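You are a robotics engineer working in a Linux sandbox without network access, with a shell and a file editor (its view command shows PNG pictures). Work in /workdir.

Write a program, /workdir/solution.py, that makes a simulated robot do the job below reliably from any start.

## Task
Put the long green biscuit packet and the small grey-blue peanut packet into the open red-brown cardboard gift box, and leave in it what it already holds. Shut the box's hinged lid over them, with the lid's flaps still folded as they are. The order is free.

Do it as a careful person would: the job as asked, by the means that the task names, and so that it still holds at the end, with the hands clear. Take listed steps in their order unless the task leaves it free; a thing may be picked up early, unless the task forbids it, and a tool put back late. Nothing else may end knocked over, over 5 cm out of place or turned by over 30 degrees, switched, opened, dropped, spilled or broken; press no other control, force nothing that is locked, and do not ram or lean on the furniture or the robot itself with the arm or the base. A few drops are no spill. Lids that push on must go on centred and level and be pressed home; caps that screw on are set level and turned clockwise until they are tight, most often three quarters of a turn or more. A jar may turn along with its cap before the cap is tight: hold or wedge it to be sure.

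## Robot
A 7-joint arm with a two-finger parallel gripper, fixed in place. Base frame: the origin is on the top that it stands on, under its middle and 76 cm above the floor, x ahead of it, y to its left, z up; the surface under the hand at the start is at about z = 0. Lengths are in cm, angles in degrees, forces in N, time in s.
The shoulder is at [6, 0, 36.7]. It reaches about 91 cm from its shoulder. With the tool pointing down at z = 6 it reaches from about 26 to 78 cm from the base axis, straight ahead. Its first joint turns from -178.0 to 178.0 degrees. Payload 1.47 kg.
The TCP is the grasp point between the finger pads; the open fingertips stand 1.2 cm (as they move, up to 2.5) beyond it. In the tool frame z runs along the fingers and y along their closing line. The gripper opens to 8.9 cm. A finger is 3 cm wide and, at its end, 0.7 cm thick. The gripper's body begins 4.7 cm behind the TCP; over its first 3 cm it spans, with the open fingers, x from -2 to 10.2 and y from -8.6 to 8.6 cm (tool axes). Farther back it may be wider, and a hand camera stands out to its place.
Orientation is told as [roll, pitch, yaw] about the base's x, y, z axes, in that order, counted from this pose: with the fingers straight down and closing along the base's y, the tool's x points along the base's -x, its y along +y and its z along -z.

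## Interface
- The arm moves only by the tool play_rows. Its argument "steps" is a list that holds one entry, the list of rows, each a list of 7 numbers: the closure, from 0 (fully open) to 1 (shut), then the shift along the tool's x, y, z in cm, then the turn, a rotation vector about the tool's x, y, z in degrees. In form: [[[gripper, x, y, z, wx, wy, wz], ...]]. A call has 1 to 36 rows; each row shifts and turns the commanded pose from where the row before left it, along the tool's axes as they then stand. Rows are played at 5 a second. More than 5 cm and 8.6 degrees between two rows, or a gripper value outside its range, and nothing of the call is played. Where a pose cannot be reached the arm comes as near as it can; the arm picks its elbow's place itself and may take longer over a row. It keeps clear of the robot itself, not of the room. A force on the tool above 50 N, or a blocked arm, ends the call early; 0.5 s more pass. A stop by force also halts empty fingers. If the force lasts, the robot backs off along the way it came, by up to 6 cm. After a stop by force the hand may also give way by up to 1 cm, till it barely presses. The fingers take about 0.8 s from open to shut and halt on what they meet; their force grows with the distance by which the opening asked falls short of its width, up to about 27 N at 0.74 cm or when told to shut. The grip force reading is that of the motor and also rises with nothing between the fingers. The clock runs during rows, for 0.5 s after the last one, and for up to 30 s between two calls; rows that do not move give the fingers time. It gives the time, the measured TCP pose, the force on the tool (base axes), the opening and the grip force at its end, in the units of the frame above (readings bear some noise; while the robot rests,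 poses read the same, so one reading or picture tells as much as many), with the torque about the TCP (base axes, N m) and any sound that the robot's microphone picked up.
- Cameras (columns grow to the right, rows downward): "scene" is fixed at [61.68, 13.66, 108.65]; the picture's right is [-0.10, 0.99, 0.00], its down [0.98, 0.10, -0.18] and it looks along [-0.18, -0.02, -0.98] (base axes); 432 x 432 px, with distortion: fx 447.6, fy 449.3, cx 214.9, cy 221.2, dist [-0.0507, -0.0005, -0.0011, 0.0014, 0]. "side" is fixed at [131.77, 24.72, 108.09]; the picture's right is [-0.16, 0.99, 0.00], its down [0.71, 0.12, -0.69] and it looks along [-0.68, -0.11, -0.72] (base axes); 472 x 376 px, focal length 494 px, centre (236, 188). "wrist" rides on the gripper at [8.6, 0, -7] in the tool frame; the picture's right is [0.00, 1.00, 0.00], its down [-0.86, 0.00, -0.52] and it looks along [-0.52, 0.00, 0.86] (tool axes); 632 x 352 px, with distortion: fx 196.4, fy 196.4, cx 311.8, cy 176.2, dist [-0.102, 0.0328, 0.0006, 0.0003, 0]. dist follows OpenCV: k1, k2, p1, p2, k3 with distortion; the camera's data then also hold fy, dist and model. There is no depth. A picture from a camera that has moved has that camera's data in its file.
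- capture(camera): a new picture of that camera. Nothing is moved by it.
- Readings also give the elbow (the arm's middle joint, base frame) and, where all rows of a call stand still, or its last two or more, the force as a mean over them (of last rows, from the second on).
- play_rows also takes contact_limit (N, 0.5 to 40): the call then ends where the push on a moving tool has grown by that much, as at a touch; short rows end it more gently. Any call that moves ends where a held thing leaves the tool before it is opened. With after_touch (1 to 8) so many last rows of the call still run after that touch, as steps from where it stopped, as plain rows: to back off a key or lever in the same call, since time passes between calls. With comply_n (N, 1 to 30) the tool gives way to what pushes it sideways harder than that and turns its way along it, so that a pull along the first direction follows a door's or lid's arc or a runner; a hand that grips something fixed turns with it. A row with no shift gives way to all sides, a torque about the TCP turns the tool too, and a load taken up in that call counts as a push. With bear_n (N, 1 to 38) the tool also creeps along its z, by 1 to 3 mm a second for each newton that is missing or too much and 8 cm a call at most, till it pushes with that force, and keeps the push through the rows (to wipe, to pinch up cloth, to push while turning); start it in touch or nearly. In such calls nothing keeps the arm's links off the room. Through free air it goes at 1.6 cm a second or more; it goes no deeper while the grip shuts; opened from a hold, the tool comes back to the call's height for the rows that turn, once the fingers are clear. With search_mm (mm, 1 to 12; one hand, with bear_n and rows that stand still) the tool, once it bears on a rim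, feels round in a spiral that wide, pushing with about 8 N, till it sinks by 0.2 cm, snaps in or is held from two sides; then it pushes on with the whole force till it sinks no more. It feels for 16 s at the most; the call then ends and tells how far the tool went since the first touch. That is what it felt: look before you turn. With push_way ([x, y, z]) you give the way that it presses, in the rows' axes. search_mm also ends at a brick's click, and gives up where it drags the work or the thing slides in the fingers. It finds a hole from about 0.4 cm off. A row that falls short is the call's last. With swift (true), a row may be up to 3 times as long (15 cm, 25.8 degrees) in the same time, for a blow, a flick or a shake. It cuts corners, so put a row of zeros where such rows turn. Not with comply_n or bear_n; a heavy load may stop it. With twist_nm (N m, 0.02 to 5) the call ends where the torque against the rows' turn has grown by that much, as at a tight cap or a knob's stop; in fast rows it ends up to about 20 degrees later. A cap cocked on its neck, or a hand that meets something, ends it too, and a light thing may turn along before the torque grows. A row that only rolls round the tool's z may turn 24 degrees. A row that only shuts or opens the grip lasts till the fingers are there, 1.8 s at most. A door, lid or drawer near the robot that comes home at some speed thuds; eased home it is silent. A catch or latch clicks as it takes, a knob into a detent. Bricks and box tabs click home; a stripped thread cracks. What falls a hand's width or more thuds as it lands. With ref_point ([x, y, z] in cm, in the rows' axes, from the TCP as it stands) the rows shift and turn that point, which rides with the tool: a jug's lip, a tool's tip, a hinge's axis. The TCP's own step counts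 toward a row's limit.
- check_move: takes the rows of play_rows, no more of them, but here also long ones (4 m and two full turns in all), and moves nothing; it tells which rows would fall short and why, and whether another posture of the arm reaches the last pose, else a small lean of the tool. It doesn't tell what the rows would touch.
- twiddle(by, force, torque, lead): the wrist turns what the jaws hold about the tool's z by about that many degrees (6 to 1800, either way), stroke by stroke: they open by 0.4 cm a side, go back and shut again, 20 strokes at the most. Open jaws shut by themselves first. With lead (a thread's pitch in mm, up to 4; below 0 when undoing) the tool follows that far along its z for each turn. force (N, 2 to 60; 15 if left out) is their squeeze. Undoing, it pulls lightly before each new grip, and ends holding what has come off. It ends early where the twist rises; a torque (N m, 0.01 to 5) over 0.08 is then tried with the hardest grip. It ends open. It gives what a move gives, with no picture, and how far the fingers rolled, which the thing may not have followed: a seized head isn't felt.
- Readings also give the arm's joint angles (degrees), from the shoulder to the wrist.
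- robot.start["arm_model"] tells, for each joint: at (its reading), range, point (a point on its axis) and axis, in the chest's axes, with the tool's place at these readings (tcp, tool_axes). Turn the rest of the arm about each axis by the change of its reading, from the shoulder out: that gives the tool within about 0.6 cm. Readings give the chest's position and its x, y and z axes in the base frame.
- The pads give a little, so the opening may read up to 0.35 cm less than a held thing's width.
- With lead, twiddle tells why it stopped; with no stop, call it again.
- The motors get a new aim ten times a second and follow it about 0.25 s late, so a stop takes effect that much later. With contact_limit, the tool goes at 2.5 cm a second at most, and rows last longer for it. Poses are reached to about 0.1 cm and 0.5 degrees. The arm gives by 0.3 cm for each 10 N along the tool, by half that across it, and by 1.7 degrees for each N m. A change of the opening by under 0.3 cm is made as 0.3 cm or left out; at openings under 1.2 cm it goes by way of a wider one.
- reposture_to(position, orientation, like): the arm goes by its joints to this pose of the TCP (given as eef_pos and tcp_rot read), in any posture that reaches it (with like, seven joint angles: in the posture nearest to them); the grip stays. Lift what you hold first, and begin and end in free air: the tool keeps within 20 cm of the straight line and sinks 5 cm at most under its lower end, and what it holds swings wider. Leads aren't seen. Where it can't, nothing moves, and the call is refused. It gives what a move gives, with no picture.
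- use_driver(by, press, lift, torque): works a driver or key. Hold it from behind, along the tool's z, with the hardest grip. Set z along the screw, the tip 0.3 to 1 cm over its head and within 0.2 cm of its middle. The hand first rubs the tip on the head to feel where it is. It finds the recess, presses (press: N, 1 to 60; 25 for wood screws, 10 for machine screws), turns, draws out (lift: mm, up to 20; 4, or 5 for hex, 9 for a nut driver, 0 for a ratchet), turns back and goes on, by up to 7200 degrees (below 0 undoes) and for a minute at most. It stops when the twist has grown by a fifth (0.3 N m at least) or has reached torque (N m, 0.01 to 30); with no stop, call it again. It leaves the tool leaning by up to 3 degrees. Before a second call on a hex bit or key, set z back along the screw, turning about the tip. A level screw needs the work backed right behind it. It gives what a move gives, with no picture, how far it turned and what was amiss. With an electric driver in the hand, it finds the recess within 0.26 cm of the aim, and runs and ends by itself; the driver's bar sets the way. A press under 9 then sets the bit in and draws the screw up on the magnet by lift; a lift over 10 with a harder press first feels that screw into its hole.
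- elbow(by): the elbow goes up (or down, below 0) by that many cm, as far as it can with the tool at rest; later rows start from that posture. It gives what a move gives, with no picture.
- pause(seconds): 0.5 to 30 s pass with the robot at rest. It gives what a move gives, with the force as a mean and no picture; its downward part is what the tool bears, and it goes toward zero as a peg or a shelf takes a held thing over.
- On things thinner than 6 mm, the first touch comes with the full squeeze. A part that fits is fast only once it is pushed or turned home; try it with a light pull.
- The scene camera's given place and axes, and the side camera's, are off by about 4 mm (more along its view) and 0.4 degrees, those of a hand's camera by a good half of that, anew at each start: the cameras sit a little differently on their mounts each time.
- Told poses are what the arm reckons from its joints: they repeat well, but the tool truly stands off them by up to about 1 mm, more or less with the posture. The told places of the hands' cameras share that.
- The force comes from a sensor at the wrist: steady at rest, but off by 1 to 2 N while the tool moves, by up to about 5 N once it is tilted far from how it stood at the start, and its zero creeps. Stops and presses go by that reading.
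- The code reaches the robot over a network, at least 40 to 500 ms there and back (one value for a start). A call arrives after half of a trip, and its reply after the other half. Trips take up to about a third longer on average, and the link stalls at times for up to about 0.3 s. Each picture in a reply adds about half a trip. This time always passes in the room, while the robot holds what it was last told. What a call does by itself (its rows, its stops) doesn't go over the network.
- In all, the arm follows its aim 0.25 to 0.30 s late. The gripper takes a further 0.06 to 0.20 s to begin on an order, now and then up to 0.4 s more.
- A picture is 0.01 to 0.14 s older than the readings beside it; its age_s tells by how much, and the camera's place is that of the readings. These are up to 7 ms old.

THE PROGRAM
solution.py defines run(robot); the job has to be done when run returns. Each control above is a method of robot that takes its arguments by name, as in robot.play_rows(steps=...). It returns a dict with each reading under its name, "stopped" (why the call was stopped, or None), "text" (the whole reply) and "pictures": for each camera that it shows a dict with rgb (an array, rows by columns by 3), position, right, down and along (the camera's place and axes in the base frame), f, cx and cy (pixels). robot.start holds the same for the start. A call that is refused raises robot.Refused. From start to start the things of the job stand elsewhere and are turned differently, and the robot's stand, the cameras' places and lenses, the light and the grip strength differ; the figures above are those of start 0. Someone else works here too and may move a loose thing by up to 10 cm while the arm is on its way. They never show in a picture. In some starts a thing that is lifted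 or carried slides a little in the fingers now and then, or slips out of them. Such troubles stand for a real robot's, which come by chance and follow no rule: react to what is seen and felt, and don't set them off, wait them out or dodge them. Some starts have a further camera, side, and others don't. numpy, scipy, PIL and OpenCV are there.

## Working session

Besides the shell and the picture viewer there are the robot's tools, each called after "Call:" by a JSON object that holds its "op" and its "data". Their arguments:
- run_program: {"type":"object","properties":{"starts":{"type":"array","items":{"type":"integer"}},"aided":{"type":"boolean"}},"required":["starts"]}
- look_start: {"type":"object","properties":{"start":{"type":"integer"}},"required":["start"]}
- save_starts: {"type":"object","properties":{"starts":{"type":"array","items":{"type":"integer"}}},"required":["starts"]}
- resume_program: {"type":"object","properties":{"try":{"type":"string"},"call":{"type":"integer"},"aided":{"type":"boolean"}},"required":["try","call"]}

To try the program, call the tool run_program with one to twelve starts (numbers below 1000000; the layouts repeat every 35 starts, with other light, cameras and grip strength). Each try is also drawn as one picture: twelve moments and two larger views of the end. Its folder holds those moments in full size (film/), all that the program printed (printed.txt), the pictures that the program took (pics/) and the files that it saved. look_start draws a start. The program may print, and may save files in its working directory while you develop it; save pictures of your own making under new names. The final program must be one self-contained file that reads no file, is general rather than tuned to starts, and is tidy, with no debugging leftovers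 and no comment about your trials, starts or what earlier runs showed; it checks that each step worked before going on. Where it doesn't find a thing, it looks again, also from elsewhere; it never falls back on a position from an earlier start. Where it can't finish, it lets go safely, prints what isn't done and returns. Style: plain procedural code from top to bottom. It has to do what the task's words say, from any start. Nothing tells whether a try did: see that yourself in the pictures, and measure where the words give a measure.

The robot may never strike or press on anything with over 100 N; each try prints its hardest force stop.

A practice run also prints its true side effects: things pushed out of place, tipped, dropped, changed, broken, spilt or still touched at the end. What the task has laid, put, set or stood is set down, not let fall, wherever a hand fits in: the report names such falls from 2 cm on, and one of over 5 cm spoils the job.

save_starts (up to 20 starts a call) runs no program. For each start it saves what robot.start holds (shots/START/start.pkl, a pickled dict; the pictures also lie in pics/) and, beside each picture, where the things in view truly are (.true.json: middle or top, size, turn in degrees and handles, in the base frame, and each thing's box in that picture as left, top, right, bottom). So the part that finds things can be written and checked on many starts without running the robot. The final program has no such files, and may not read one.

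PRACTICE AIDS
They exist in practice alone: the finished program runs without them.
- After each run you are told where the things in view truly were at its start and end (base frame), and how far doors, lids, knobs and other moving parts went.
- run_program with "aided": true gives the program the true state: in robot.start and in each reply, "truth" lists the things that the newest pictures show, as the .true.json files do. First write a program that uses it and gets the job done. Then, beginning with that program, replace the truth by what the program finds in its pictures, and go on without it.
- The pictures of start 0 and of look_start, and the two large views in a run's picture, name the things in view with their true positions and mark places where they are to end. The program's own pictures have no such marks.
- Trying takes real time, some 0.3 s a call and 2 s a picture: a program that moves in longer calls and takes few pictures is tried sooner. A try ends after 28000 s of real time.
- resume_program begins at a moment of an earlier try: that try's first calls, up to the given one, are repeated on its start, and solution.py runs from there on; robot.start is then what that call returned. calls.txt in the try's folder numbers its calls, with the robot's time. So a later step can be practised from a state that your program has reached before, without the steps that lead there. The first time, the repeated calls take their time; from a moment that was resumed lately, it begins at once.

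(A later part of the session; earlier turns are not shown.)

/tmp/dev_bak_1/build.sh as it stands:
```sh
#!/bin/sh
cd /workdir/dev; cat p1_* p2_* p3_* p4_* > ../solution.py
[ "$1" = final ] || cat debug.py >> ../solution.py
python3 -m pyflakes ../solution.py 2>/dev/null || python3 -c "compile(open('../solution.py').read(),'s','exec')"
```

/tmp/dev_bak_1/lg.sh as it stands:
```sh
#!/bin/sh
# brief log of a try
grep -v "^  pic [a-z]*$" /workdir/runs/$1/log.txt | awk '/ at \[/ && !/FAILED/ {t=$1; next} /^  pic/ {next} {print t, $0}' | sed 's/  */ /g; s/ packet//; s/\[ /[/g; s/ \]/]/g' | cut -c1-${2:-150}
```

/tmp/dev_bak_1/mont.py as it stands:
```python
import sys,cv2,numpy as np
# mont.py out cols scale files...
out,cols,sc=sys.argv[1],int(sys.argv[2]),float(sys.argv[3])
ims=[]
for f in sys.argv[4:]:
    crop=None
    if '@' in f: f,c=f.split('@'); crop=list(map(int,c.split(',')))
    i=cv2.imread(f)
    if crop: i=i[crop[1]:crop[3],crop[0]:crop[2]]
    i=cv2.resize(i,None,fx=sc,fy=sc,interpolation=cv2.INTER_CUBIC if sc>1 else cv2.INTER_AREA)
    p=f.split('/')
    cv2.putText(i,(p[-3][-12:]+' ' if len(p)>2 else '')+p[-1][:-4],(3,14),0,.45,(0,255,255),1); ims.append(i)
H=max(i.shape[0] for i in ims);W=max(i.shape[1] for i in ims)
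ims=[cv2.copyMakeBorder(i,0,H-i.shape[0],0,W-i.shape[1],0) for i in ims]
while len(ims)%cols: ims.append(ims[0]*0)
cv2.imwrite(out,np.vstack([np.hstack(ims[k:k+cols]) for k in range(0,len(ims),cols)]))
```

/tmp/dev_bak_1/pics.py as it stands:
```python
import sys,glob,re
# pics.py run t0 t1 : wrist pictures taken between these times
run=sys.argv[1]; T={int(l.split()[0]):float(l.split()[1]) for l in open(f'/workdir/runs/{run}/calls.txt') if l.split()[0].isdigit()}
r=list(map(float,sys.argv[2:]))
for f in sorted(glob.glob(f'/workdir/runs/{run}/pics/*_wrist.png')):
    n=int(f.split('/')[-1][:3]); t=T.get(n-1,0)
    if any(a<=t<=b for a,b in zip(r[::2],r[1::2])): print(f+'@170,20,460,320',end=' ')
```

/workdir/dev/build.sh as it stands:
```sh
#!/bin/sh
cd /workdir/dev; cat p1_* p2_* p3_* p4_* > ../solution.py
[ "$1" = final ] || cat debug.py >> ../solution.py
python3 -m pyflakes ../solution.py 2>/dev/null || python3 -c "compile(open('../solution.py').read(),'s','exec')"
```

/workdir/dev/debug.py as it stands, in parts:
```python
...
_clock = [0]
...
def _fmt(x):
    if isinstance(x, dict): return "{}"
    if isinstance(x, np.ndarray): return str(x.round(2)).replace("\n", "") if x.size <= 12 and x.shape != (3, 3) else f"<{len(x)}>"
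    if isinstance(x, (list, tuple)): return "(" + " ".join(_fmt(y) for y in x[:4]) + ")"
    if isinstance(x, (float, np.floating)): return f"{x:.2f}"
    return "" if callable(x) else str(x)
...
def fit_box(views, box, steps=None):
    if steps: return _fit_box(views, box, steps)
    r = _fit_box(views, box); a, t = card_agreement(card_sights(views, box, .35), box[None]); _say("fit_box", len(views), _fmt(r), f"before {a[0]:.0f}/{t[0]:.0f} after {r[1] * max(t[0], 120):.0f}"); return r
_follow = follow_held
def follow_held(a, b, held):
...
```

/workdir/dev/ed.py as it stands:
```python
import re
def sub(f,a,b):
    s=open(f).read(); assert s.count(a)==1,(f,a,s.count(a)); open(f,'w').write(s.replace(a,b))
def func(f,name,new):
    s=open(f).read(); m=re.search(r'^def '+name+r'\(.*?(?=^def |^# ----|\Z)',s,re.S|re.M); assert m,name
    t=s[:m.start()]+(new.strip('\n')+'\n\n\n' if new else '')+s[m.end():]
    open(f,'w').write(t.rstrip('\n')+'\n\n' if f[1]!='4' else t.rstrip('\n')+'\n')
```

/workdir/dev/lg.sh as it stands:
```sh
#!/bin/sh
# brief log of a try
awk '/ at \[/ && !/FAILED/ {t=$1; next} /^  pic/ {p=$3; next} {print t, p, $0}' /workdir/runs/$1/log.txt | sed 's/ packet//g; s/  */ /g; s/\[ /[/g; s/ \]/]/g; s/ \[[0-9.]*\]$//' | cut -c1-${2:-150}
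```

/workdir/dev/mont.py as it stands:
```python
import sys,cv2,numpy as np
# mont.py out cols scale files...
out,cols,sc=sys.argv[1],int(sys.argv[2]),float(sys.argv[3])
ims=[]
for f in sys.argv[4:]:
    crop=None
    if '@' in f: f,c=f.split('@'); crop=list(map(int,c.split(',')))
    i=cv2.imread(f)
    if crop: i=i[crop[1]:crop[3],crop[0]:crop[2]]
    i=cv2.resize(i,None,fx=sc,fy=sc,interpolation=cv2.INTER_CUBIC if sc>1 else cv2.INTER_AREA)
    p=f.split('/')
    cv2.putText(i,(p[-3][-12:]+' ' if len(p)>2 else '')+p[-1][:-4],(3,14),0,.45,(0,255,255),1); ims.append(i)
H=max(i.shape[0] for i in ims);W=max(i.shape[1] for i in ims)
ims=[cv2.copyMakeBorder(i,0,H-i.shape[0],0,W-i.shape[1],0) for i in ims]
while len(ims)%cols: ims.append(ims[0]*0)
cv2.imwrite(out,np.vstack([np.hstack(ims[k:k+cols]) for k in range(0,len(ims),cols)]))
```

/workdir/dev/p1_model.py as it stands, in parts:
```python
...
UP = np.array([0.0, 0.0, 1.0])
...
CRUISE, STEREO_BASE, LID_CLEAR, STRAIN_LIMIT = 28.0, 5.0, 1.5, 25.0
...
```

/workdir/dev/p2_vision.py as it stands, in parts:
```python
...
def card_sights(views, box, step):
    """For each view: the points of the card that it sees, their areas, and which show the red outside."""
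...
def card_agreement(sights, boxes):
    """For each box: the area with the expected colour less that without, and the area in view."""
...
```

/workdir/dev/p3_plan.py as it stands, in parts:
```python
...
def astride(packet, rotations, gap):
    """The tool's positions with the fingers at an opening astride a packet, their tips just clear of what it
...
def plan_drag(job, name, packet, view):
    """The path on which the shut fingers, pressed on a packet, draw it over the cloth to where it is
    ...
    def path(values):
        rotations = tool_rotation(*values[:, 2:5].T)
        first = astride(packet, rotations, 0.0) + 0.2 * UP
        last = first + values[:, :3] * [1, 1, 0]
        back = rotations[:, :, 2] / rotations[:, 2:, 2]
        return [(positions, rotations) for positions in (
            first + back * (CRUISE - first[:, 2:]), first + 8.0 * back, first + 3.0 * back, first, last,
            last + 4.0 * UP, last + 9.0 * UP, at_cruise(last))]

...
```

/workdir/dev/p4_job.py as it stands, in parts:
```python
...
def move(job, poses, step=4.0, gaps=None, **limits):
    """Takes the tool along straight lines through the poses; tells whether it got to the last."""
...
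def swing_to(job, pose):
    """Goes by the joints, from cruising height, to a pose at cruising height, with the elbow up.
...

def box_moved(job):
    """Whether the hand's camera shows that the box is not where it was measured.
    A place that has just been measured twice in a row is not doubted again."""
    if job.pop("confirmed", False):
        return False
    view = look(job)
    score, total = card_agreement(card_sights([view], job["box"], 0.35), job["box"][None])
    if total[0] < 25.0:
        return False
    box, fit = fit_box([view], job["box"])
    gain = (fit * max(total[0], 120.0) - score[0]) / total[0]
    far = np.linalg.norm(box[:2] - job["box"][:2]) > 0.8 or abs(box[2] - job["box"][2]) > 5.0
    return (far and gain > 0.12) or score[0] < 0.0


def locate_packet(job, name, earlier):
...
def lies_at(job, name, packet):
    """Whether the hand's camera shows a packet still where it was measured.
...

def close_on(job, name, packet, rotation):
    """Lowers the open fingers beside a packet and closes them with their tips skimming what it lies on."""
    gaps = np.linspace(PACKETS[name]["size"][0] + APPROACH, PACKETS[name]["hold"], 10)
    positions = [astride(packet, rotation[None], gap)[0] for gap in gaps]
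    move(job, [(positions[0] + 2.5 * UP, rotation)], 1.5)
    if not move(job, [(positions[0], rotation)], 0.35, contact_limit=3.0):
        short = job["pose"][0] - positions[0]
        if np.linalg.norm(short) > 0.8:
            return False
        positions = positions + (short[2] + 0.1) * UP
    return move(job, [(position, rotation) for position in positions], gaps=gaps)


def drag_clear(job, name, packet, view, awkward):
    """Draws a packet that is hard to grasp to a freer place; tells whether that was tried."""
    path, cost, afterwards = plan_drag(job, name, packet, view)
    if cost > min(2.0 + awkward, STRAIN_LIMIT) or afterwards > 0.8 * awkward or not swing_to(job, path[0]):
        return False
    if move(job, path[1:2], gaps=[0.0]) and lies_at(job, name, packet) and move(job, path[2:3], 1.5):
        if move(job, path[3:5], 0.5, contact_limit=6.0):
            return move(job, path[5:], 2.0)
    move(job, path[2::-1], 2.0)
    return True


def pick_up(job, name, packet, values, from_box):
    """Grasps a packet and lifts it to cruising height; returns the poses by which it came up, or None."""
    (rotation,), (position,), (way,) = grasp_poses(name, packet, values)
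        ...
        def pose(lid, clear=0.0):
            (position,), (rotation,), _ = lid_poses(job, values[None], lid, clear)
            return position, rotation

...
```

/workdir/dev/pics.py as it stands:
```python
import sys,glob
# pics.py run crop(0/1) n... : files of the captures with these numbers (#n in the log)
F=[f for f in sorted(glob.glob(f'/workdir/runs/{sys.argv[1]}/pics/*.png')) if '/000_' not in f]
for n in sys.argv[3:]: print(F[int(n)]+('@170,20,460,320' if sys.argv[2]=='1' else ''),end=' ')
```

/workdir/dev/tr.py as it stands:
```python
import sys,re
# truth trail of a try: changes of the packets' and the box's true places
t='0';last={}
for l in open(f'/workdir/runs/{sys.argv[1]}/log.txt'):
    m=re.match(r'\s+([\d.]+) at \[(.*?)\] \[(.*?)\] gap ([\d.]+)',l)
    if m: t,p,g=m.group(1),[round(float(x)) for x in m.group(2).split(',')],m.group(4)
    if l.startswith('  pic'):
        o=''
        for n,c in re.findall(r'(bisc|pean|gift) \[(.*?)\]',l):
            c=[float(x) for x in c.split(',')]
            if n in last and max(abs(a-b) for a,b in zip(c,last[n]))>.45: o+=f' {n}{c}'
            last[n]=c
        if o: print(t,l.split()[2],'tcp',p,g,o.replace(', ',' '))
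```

Call:
{"op": "resume_program", "data": {"try": "015_start126", "call": 22, "aided": true}}

```text
start 126: the program ran to its end; ended at 84 s after 9 calls; force stops 0; side effects: none; picture: runs/017_start126/film.png
truly, at the start (base frame, cm): biscuit packet middle [66.7, 55.2, 1.0], turned 94.0 degrees; gift box middle [58.9, 36.3, 3.2], turned 33.0 degrees; peanut packet middle [25.2, 16.2, 1.0], turned -77.0 degrees; box lid middle [54.2, 42.9, 13.0], turned to -10.0 degrees (shut 90.0, open -90.0); gift with a red bow middle [50.7, 6.9, 10.0], turned -134.0 degrees; gift with a pink bow middle [64.2, -6.9, 10.0], turned -136.0 degrees; maroon gift middle [50.9, 6.9, 3.2], turned -135.0 degrees; piece of tape middle [72.9, 8.0, 7.6], turned -142.0 degrees; gift with a pink knot middle [64.3, -6.7, 3.2], turned -134.0 degrees; box left lid wing middle [48.0, 36.4, 13.0], turned to 88.0 degrees (shut 90.0, open 0.0); tape roll middle [78.6, 0.6, 7.8], turned to -0.0 degrees (shut 0.0, open 360.0); box tuck flap middle [54.2, 42.8, 19.7], turned to 102.0 degrees (shut 90.0, open 0.0); tape dispenser middle [76.3, 3.6, 4.5], turned -142.0 degrees
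truly, at the end (base frame, cm): biscuit packet middle [66.8, 55.2, 0.8]; gift box middle [58.9, 36.3, 3.2], turned 33.0 degrees; peanut packet middle [25.2, 16.2, 1.0], turned -77.0 degrees; box lid middle [54.2, 42.9, 13.0], turned to -10.0 degrees (shut 90.0, open -90.0); box tuck flap middle [54.2, 42.8, 19.7], turned to 102.0 degrees (shut 90.0, open 0.0); box right lid wing middle [62.6, 45.9, 13.0], turned to 88.0 degrees (shut 90.0, open 0.0); box left lid wing middle [48.0, 36.4, 13.0], turned to 88.0 degrees (shut 90.0, open 0.0); handful of shredded paper middle [55.2, 33.9, 0.9], turned 33.0 degrees; wafer bar middle [53.2, 32.7, 2.5], turned 33.0 degrees
truly, parts that move: box lid turns from 90 (shut) to -90 (open) degrees: -10 at the start, -10 to -10 on the way, -10 at the end; box left lid wing turns from 90 (shut) to 0 (open) degrees: 88 at the start, 88 to 88 on the way, 88 at the end; tape roll turns from 0 (shut) to 360 (open) degrees: -0 at the start, -0 to -0 on the way, -0 at the end; box tuck flap turns from 90 (shut) to 0 (open) degrees: 102 at the start, 102 to 102 on the way, 102 at the end; box right lid wing turns from 90 (shut) to 0 (open) degrees: 88 at the start, 88 to 88 on the way, 88 at the end; upper blank right front tab turns from 90 (shut) to 0 (open) degrees: -0 at the start, -0 to -0 on the way, -0 at the end; lower blank right front tab turns from 90 (shut) to 0 (open) degrees: -0 at the start, -0 to -0 on the way, -0 at the end; upper blank front wall turns from 90 (shut) to 0 (open) degrees: 0 at the start, 0 to 0 on the way, 0 at the end
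[[66.7, 55.2, 1.0]]
0 True [62.78, 55.5, 3.53] [-0.6, 0.0, 0.2]
-0.2 True [62.78, 55.5, 3.31] [-0.5, 0.0, 0.4]
-0.35 True [62.77, 55.55, 3.15] [-0.3, -0.2, 0.7]
True [-0.1, -0.1, -0.1]
True [0.0, -0.1, 0.1]
[[66.8, 55.2, 0.8]]
```

```bash
cd /workdir/dev && ls ../runs/017_start126/film ../runs/017_start126/pics; python3 mont.py /tmp/m.png 2 1 $(python3 pics.py 015_start126 0 12 16)
```

```text
../runs/017_start126/film:
00_0s.png
01_12s.png
02_19s.png
03_26s.png
04_34s.png
05_67s.png
06_67s.png
07_72s.png
08_79s.png
09_84s.png
10_84s.png
11_84s.png

../runs/017_start126/pics:
029_scene.json
029_scene.png
039_scene.json
039_scene.png
```

View /workdir/runs/017_start126/film.png

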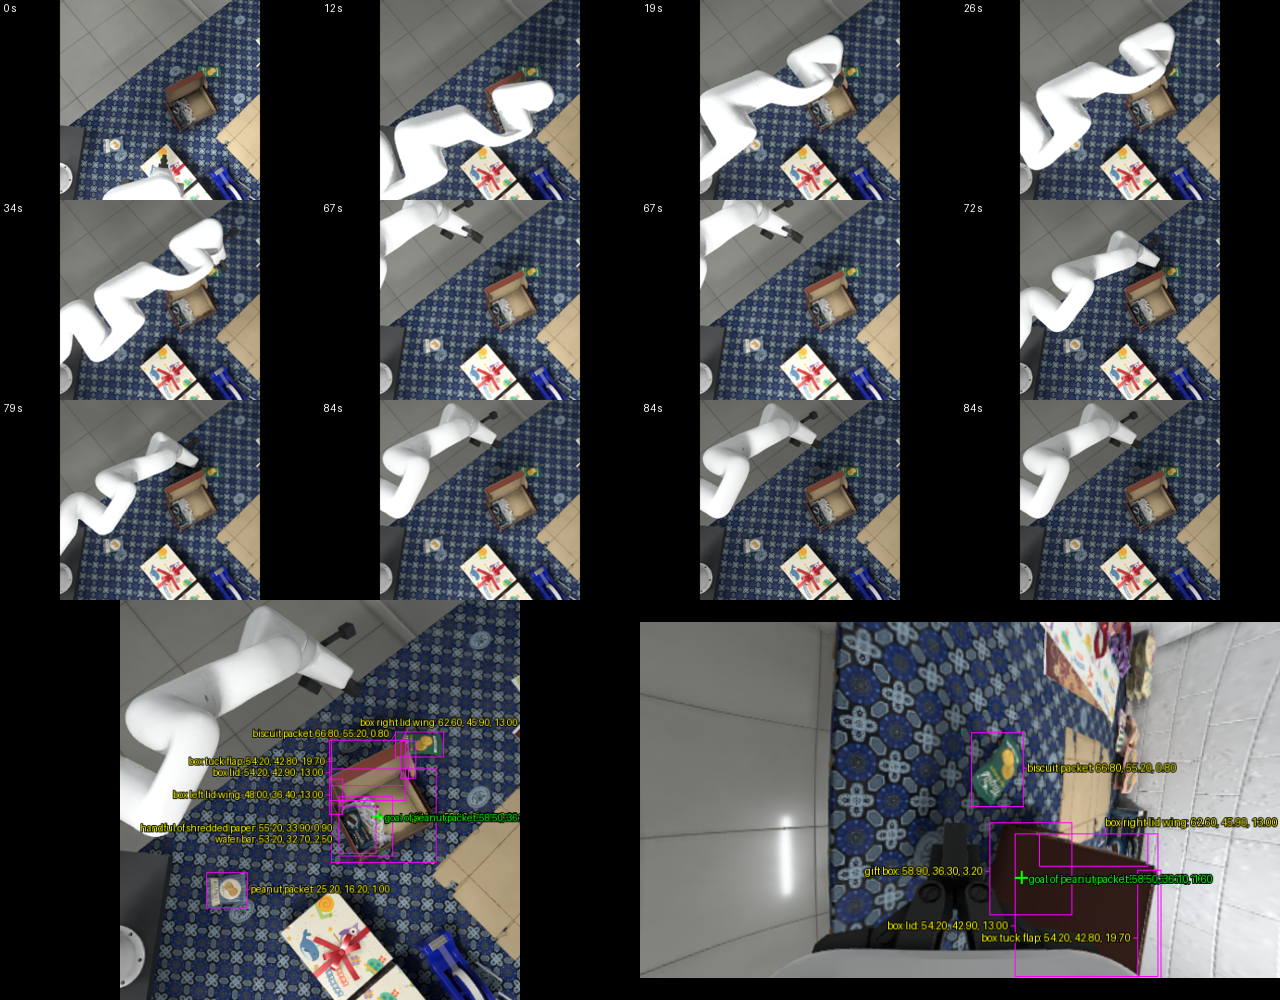

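```bash
cd /workdir/dev && python3 - <<'E'
from ed import *
func('p4_job.py','box_moved','''
def box_moved(job):
    """Whether the hand's camera shows that the box is not where it was measured.
    A place that has just been measured twice in a row is not doubted again."""
    if job.pop("confirmed", False):
        return False
    view = look(job)
    (score,), (total,) = card_agreement(card_sights([view], job["box"], 0.35), job["box"][None])
    if total < 25.0:
        return False
    box, fit = fit_box([view], job["box"])
    best = fit * max(total, 120.0)
    far = np.linalg.norm(box[:2] - job["box"][:2]) > 1.1 or abs(box[2] - job["box"][2]) > 7.0
    return (far and best - score > 0.2 * total) or best < 0.1 * total
''')
sub('debug.py','''_follow = follow_held''','''_box_moved = box_moved
def box_moved(job):
    global look
    _look = look; keep = []
    def look(*a, **k):
        keep.append(_look(*a, **k)); return keep[-1]
    r = _box_moved(job); look = _look
    for v in keep: np.savez_compressed(f"boxcheck_{int(_clock[0])}.npz", card=(v["card"] * 255).astype("u1"), lens=v["lens"], eye=v["eye"], axes=v["axes"], box=job["box"], held=job["held"] is not None)
    return r
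_reposture = reposture
def reposture(job, pose):
    r = _reposture(job, pose)
    if not r: print("reposture refused", _clock[0], _fmt(pose[0]))
    return r
_follow = follow_held''')
E
./build.sh
```

```text
(no output)
```

Call:
{"op": "run_program", "data": {"starts": [108,126,134], "aided": true}}

```text
start 108: the program ran to its end; ended at 290 s after 118 calls; force stops 0; side effects: none; picture: runs/018_start108/film.png
truly, at the start (base frame, cm): biscuit packet middle [44.8, -50.5, 1.0], turned 43.0 degrees; gift box middle [38.3, -71.6, 3.2], turned -32.0 degrees; peanut packet middle [20.4, -11.8, 1.0], turned 151.0 degrees; box lid middle [42.3, -64.5, 13.0], turned to -10.1 degrees (shut 90.0, open -90.0)
truly, at the end (base frame, cm): biscuit packet middle [39.7, -73.4, 1.7]; gift box middle [38.3, -71.7, 3.2], turned -32.0 degrees; peanut packet middle [39.1, -72.6, 3.6]; box lid middle [38.0, -71.4, 6.5], turned to 90.0 degrees (shut 90.0, open -90.0); box left lid wing middle [30.9, -66.4, 4.5], turned to 88.0 degrees (shut 90.0, open 0.0); box tuck flap middle [34.5, -76.9, 5.2], turned to 102.0 degrees (shut 90.0, open 0.0); wafer bar middle [32.6, -68.1, 2.6], turned -33.0 degrees; handful of shredded paper middle [34.5, -69.3, 1.0], turned -33.0 degrees; upper blank front wall middle [26.3, -76.3, 0.2], turned to -0.0 degrees (shut 90.0, open 0.0); box right lid wing middle [45.5, -75.7, 4.4], turned to 88.0 degrees (shut 90.0, open 0.0); lower blank front wall middle [27.5, -77.2, 0.1], turned to -0.0 degrees (shut 90.0, open 0.0); lower blank right front tab middle [19.0, -69.0, 0.1], turned to 0.0 degrees (shut 90.0, open 0.0); upper blank right front tab middle [17.6, -68.5, 0.2], turned to 0.1 degrees (shut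 90.0, open 0.0); upper blank left front tab middle [35.4, -83.8, 0.2], turned to 0.0 degrees (shut 90.0, open 0.0); lower blank left front tab middle [36.3, -84.9, 0.1], turned to 0.0 degrees (shut 90.0, open 0.0); flat box blank middle [19.8, -83.9, 0.2], turned 139.0 degrees
truly, parts that move: box lid turns from 90 (shut) to -90 (open) degrees: -10.1 at the start, -10.3 to 90 on the way, 90 at the end; box tuck flap turns from 90 (shut) to 0 (open) degrees: 102 at the start, 102 to 102 on the way, 102 at the end; box left lid wing turns from 90 (shut) to 0 (open) degrees: 88 at the start, 88 to 88 on the way, 88 at the end; box right lid wing turns from 90 (shut) to 0 (open) degrees: 88 at the start, 88 to 88 on the way, 88 at the end; upper blank front wall turns from 90 (shut) to 0 (open) degrees: 0.1 at the start, -0.1 to 0.1 on the way, -0 at the end; lower blank front wall turns from 90 (shut) to 0 (open) degrees: -0 at the start, -0.1 to -0 on the way, -0 at the end; lower blank right front tab turns from 90 (shut) to 0 (open) degrees: 0 at the start, 0 to 0.1 on the way, 0 at the end; upper blank right front tab turns from 90 (shut) to 0 (open) degrees: -0 at the start, -0 to 0.1 on the way, 0.1 at the end
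reposture refused 88.6 [ 21.04 -17.9   28.  ]
drag peanut packet 140.8 True
not held 184.5
reposture refused 194.4 [ 27.12 -17.76  28.  ]
Done: both packets are in the box and its lid is shut.
cpu 105

start 126: the program ran to its end; ended at 383 s after 138 calls; force stops 0; side effects: none; picture: runs/018_start126/film.png
truly, at the start (base frame, cm): biscuit packet middle [66.7, 55.2, 1.0], turned 94.0 degrees; gift box middle [58.9, 36.3, 3.2], turned 33.0 degrees; peanut packet middle [25.2, 16.2, 1.0], turned -77.0 degrees; box lid middle [54.2, 42.9, 13.0], turned to -10.0 degrees (shut 90.0, open -90.0); gift with a red bow middle [50.7, 6.9, 10.0], turned -134.0 degrees; gift with a pink bow middle [64.2, -6.9, 10.0], turned -136.0 degrees; maroon gift middle [50.9, 6.9, 3.2], turned -135.0 degrees; piece of tape middle [72.9, 8.0, 7.6], turned -142.0 degrees; gift with a pink knot middle [64.3, -6.7, 3.2], turned -134.0 degrees; box left lid wing middle [48.0, 36.4, 13.0], turned to 88.0 degrees (shut 90.0, open 0.0); tape roll middle [78.6, 0.6, 7.8], turned to -0.0 degrees (shut 0.0, open 360.0); box tuck flap middle [54.2, 42.8, 19.7], turned to 102.0 degrees (shut 90.0, open 0.0); tape dispenser middle [76.3, 3.6, 4.5], turned -142.0 degrees
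truly, at the end (base frame, cm): biscuit packet middle [61.8, 37.8, 1.0]; gift box middle [58.9, 36.3, 3.2], turned 33.0 degrees; peanut packet middle [60.8, 38.4, 2.7]; box lid middle [58.5, 36.2, 6.4], turned to 90.0 degrees (shut 90.0, open -90.0); box tuck flap middle [62.1, 30.7, 5.1], turned to 102.0 degrees (shut 90.0, open 0.0); box right lid wing middle [65.6, 41.2, 4.4], turned to 88.0 degrees (shut 90.0, open 0.0); box left lid wing middle [51.0, 31.8, 4.4], turned to 88.0 degrees (shut 90.0, open 0.0); wafer bar middle [53.3, 32.7, 2.5], turned 33.0 degrees; handful of shredded paper middle [55.2, 33.9, 0.9], turned 33.0 degrees; upper blank right front tab middle [75.5, 24.7, 0.2], turned to -0.0 degrees (shut 90.0, open 0.0); lower blank right front tab middle [76.1, 26.1, 0.1], turned to -0.0 degrees (shut 90.0, open 0.0); gift with a red bow middle [50.7, 6.9, 10.0], turned -134.0 degrees; piece of tape middle [72.9, 8.0, 7.6], turned -142.0 degrees; upper blank front wall middle [83.4, 33.4, 0.2], turned to 0.0 degrees (shut 90.0, open 0.0); lower blank front wall middle [84.2, 34.5, 0.1], turned to 0.0 degrees (shut 90.0, open 0.0); maroon gift middle [50.9, 6.9, 3.2], turned -135.0 degrees
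truly, parts that move: box lid turns from 90 (shut) to -90 (open) degrees: -10 at the start, -10 to 90 on the way, 90 at the end; box left lid wing turns from 90 (shut) to 0 (open) degrees: 88 at the start, 88 to 88 on the way, 88 at the end; tape roll turns from 0 (shut) to 360 (open) degrees: -0 at the start, -0 to -0 on the way, -0 at the end; box tuck flap turns from 90 (shut) to 0 (open) degrees: 102 at the start, 102 to 102 on the way, 102 at the end; box right lid wing turns from 90 (shut) to 0 (open) degrees: 88 at the start, 88 to 88 on the way, 88 at the end; upper blank right front tab turns from 90 (shut) to 0 (open) degrees: -0 at the start, -0 to -0 on the way, -0 at the end; lower blank right front tab turns from 90 (shut) to 0 (open) degrees: -0 at the start, -0 to -0 on the way, -0 at the end; upper blank front wall turns from 90 (shut) to 0 (open) degrees: 0 at the start, 0 to 0 on the way, 0 at the end
drag biscuit packet 65.7 True
failed move 103.8 stopped in row 12: the force on the tool changed by as much as was ask
drag biscuit packet 109.4 True
failed move 153.4 stopped in row 14: the force on the tool changed by as much as was ask
drag biscuit packet 158.9 True
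failed move 198.6 stopped in row 13: the force on the tool changed by as much as was ask
drag biscuit packet 204.1 True
drag biscuit packet 250.2 True
Done: both packets are in the box and its lid is shut.
cpu 167

start 134: the program ran to its end; ended at 172 s after 80 calls; force stops 0; side effects: none; picture: runs/018_start134/film.png
truly, at the start (base frame, cm): biscuit packet middle [55.1, 41.7, 1.0], turned -86.0 degrees; gift box middle [37.5, 13.2, 3.2], turned 133.0 degrees; peanut packet middle [20.9, 6.6, 1.0], turned -154.0 degrees; box lid middle [31.8, 7.4, 13.0], turned to -10.0 degrees (shut 90.0, open -90.0); box right lid wing middle [27.4, 15.2, 13.0], turned to 88.0 degrees (shut 90.0, open 0.0); box tuck flap middle [31.9, 7.5, 19.7], turned to 102.0 degrees (shut 90.0, open 0.0); box left lid wing middle [39.2, 2.4, 13.0], turned to 88.0 degrees (shut 90.0, open 0.0)
truly, at the end (base frame, cm): biscuit packet middle [35.4, 15.4, 1.0]; gift box middle [37.5, 13.2, 3.2], turned 133.0 degrees; peanut packet middle [35.6, 14.8, 2.8]; box lid middle [37.7, 12.8, 6.4], turned to 90.0 degrees (shut 90.0, open -90.0); box tuck flap middle [42.5, 17.3, 5.1], turned to 102.0 degrees (shut 90.0, open 0.0); box left lid wing middle [43.3, 6.2, 4.4], turned to 88.0 degrees (shut 90.0, open 0.0); box right lid wing middle [31.5, 19.0, 4.4], turned to 88.0 degrees (shut 90.0, open 0.0); wafer bar middle [42.0, 8.2, 2.5], turned 133.0 degrees; handful of shredded paper middle [40.5, 9.9, 0.9], turned 133.0 degrees; gift with a red bow middle [33.0, -10.8, 10.0], turned -134.0 degrees; maroon gift middle [33.2, -10.7, 3.2], turned -135.0 degrees; piece of tape middle [55.2, -9.7, 7.6], turned -142.0 degrees; upper blank right front tab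 middle [57.9, 7.0, 0.2], turned to -0.0 degrees (shut 90.0, open 0.0); lower blank right front tab middle [58.4, 8.4, 0.1], turned to -0.0 degrees (shut 90.0, open 0.0); upper blank front wall middle [65.7, 15.7, 0.2], turned to 0.0 degrees (shut 90.0, open 0.0); gift with a pink bow middle [46.5, -24.6, 10.0], turned -136.0 degrees
truly, parts that move: box lid turns from 90 (shut) to -90 (open) degrees: -10 at the start, -10 to 90 on the way, 90 at the end; box right lid wing turns from 90 (shut) to 0 (open) degrees: 88 at the start, 88 to 88 on the way, 88 at the end; box tuck flap turns from 90 (shut) to 0 (open) degrees: 102 at the start, 102 to 102 on the way, 102 at the end; box left lid wing turns from 90 (shut) to 0 (open) degrees: 88 at the start, 88 to 88 on the way, 88 at the end; upper blank right front tab turns from 90 (shut) to 0 (open) degrees: -0 at the start, -0 to -0 on the way, -0 at the end; lower blank right front tab turns from 90 (shut) to 0 (open) degrees: -0 at the start, -0 to -0 on the way, -0 at the end; upper blank front wall turns from 90 (shut) to 0 (open) degrees: 0 at the start, 0 to 0 on the way, 0 at the end; lower blank front wall turns from 90 (shut) to 0 (open) degrees: 0 at the start, 0 to 0 on the way, 0 at the end
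drag peanut packet 82.8 False
Done: both packets are in the box and its lid is shut.
cpu 57
```

```bash
cd /workdir/dev && python3 t16.py 018; grep -B2 -A2 FAILED ../runs/018_start126/log.txt | grep " at " | cut -c1-200; python3 tr.py 018_start126; python3 tr.py 018_start108;  ./lg.sh 018_start108 170 | sed -n '/^14[0-9]/,$p' | grep -v "find_packets\|right_col\|fit_packet"
```

```text
018_start108 pean tip [ 0.5 -0.4  1. ] plan [-9.2  0.8] got [-8.3  0.8] turn 8 lean 25 x_z -0.24 y_z 0.34 along -0.42 F [-1.1, 0.8, 1.3]
018_start126 bisc tip [-0.9 -1.1  1.8] plan [0.1 0.5] got [0.2 0.4] turn -2 lean 57 x_z -0.70 y_z 0.45 along -0.83 F [-0.2, -0.1, 2.3]
018_start126 bisc tip [-0.9 -1.1  1.7] plan [0.1 0.3] got [-0.3  0.2] turn -4 lean 56 x_z -0.67 y_z 0.47 along -0.80 F [-1.2, -4.4, 9.3]
018_start126 bisc tip [-0.8 -1.2  1.7] plan [0.1 0.1] got [0.1 0. ] turn 0 lean 55 x_z -0.67 y_z 0.47 along -0.75 F [-0.7, -1.0, 2.3]
018_start126 bisc tip [-0.8 -1.2  1.7] plan [ 0.5 11.3] got [ 0.4 10.3] turn -2 lean 54 x_z -0.66 y_z 0.47 along -0.81 F [0.3, 0.1, 0.3]
    100.7 at [61.33, 54.32, 6.1] [39.7, -44.9, -51.8] gap 0.0 F [-0.3, 0.1, 0.1] J [67, 78, -28, 59, -52, 31, -36] 
    103.8 at [65.45, 54.29, 3.65] [39.6, -44.6, -51.6] gap 0.0 F [-0.2, -0.1, 2.3] J [58, 90, -25, 37, -48, 35, -45] FAILED [53.95 57.52  3.11] stopped in row 12: the force on the tool changed by as m
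    109.4 at [27.28, 55.77, 27.56] [40.2, -44.9, -52.3] gap 0.0 F [-0.1, -0.1, 0.0] J [108, 31, -26, 101, -53, 61, -28] 
    150.1 at [61.08, 54.59, 6.19] [40.1, -42.5, -53.9] gap 0.0 F [0.2, -0.1, 0.0] J [67, 78, -28, 58, -49, 32, -36] 
    153.4 at [65.22, 54.46, 3.3] [40.0, -42.4, -53.8] gap 0.0 F [-1.2, -4.4, 9.3] J [58, 92, -25, 34, -44, 37, -46] FAILED [53.98 55.13  3.13] stopped in row 14: the force on the tool changed by as mu
    158.9 at [29.3, 56.2, 28.04] [39.9, -42.3, -54.0] gap 0.0 F [-0.2, 0.1, -0.1] J [106, 31, -26, 99, -51, 60, -29] 
    195.5 at [60.97, 54.38, 6.06] [39.8, -42.5, -54.9] gap 0.0 F [-0.2, -0.1, -0.1] J [67, 78, -28, 58, -48, 33, -36] 
    198.6 at [65.23, 54.14, 3.27] [39.8, -42.4, -54.8] gap 0.0 F [-0.7, -1.0, 2.3] J [58, 92, -25, 34, -44, 38, -45] FAILED [53.92 57.14  3.13] stopped in row 13: the force on the tool changed by as m
    204.1 at [29.12, 56.52, 27.83] [39.9, -42.5, -54.9] gap 0.0 F [-0.1, -0.1, -0.1] J [105, 33, -26, 97, -50, 61, -29] 
109.4 #18 tcp [27, 56, 28] 0.0  bisc[66.2 55.2 0.8]
250.2 #33 tcp [54, 55, 28] 0.0  bisc[55.8 55.9 0.8]
276.4 #41 tcp [56, 56, 11] 3.2  bisc[55.5 55.8 8.9]
289.4 #42 tcp [62, 38, 28] 3.2  bisc[61.7 38.0 25.6]
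292.4 #44 tcp [61, 38, 9] 3.2  bisc[61.6 38.1 6.2]
303.7 #45 tcp [57, 39, 28] 6.21  bisc[61.8 37.8 1.0]
332.9 #53 tcp [25, 16, 11] 3.44  pean[25.3 15.9 9.4]
342.6 #54 tcp [61, 38, 28] 3.44  pean[60.8 38.2 26.2]
345.9 #56 tcp [61, 38, 9] 3.44  pean[60.8 38.4 7.4]
355.9 #57 tcp [56, 39, 28] 7.23  pean[60.8 38.4 2.7]
63.2 #15 tcp [44, -49, 11] 3.08  bisc[43.9 -49.4 9.2]
73.2 #16 tcp [39, -73, 28] 3.08  bisc[39.2 -73.1 25.9]
77.2 #18 tcp [39, -73, 10] 3.08  bisc[39.2 -73.2 7.7]
88.6 #19 tcp [35, -68, 28] 6.17  bisc[39.6 -73.4 1.8]
140.8 #26 tcp [28, -17, 28] 0.0  pean[26.9 -17.1 0.9]
184.5 #33 tcp [27, -16, 11] 3.19  pean[27.3 -16.3 8.8]
194.4 #34 tcp [28, -15, 28] 7.25  pean[26.7 -17.0 0.9]
235.8 #41 tcp [26, -18, 11] 3.24  pean[26.1 -17.8 8.9]
247.3 #42 tcp [38, -73, 28] 3.24  pean[38.4 -72.6 25.6]
251.2 #44 tcp [38, -73, 11] 3.24  pean[38.4 -72.6 8.6]
262.7 #45 tcp [35, -68, 28] 7.25  pean[39.0 -72.6 3.7]
147.7 #30 plan_transfer (peanut [26.95 -17.05 154. 1.3]) -> ([-3.77 14.94 0.77 0.44 1.2 -0.56 4.32 11.28 34.16 -0.03] 3.47)
173.0 #31 lies_at (peanut [26.95 -17.05 154. 1.3]) -> True
184.5 #33 held [-0.99 -0.05 1.6] swing 1.0 q 0.78
194.4 #36 in_reach () -> True
194.4 #36 in_reach () -> True
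203.5 #38 plan_transfer (peanut [26.7 -16.85 150. 1.3]) -> ([180.66 19.39 -1.12 0.39 1.44 -0.44 4.34 15.6 35.88 1.77] 3.38)
223.9 #39 lies_at (peanut [26.7 -16.85 150. 1.3]) -> True
235.8 #41 held [-0.49 -0.11 0.77] swing -0.3 q 0.89
238.6 #41 plan_place (peanut <15>) -> ([1.09 -0.67 4.22 -15.32 32.93 -15.33] 2.62)
238.6 #41 in_reach () -> True
247.3 #42 held [-0.02 0.02 -0.03] swing 1.2 q 0.90
247.3 #43 box_moved () -> False
251.2 #44 held [0.05 0.06 -0.07] swing -0.1 q 0.97
258.6 #44 lay_in_box (peanut) -> True
262.7 #45_in_box (peanut) -> [38.95 -72.5 44. 3.43]
262.7 #45 plan_lid () -> ([-2.42 11.27 83.79 -1.48 19.01] 0.13)
268.2 #46 fit_box 1 ([37.85 -71.52 327.05 100.] 0.92) before 147/162 after 150
268.2 #46 box_moved () -> False
289.3 #47 fit_lid ([38. -71.45 326.75 100.] <66>) -> [38. -71.45 326.75 0.]
```

```bash
cd /workdir/dev && python3 - <<'E'
from ed import *
func('p4_job.py','drag_clear','''
def drag_clear(job, name, packet, view, awkward):
    """Draws a packet that is hard to grasp to a freer place; tells whether that was tried."""
    path, cost, afterwards = plan_drag(job, name, packet, view)
    if cost > min(2.0 + awkward, STRAIN_LIMIT) or afterwards > 0.8 * awkward or not swing_to(job, path[0]):
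        return False
    if move(job, path[1:2], gaps=[0.0]) and lies_at(job, name, packet) and move(job, path[2:3], 1.5):
        short = lower_to(job, path[3])
        if short is not None and move(job, [(path[4][0] + short * UP, path[4][1])], 0.5, contact_limit=6.0):
            move(job, path[5:], 2.0)
            return True
    move(job, path[2::-1], 2.0)
    return True
''')
sub('p4_job.py','''    if not move(job, [(positions[0], rotation)], 0.35, contact_limit=3.0):
        short = job["pose"][0] - positions[0]
        if np.linalg.norm(short) > 0.8:
            return False
        positions = positions + (short[2] + 0.1) * UP
    return move(job, [(position, rotation) for position in positions], gaps=gaps)
''','''    short = lower_to(job, (positions[0], rotation))
    return short is not None and move(job, [(position + short * UP, rotation) for position in positions], gaps=gaps)
''')
sub('p4_job.py','''def close_on(''','''def lower_to(job, pose):
    """Feels its way down to a pose; returns how far above it the tool is to stay, or None if a thing is in the way."""
    if move(job, [pose], 0.35, contact_limit=3.0):
        return 0.0
    short = job["pose"][0] - pose[0]
    return short[2] + 0.1 if np.linalg.norm(short) < 0.9 else None


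def close_on(''')
sub('p3_plan.py','first = astride(packet, rotations, 0.0) + 0.2 * UP','first = astride(packet, rotations, 0.0) + 0.25 * UP - rotations[:, :, 2] * [0.7, 0.7, 0]')
E
./build.sh
```

```text
(no output)
```

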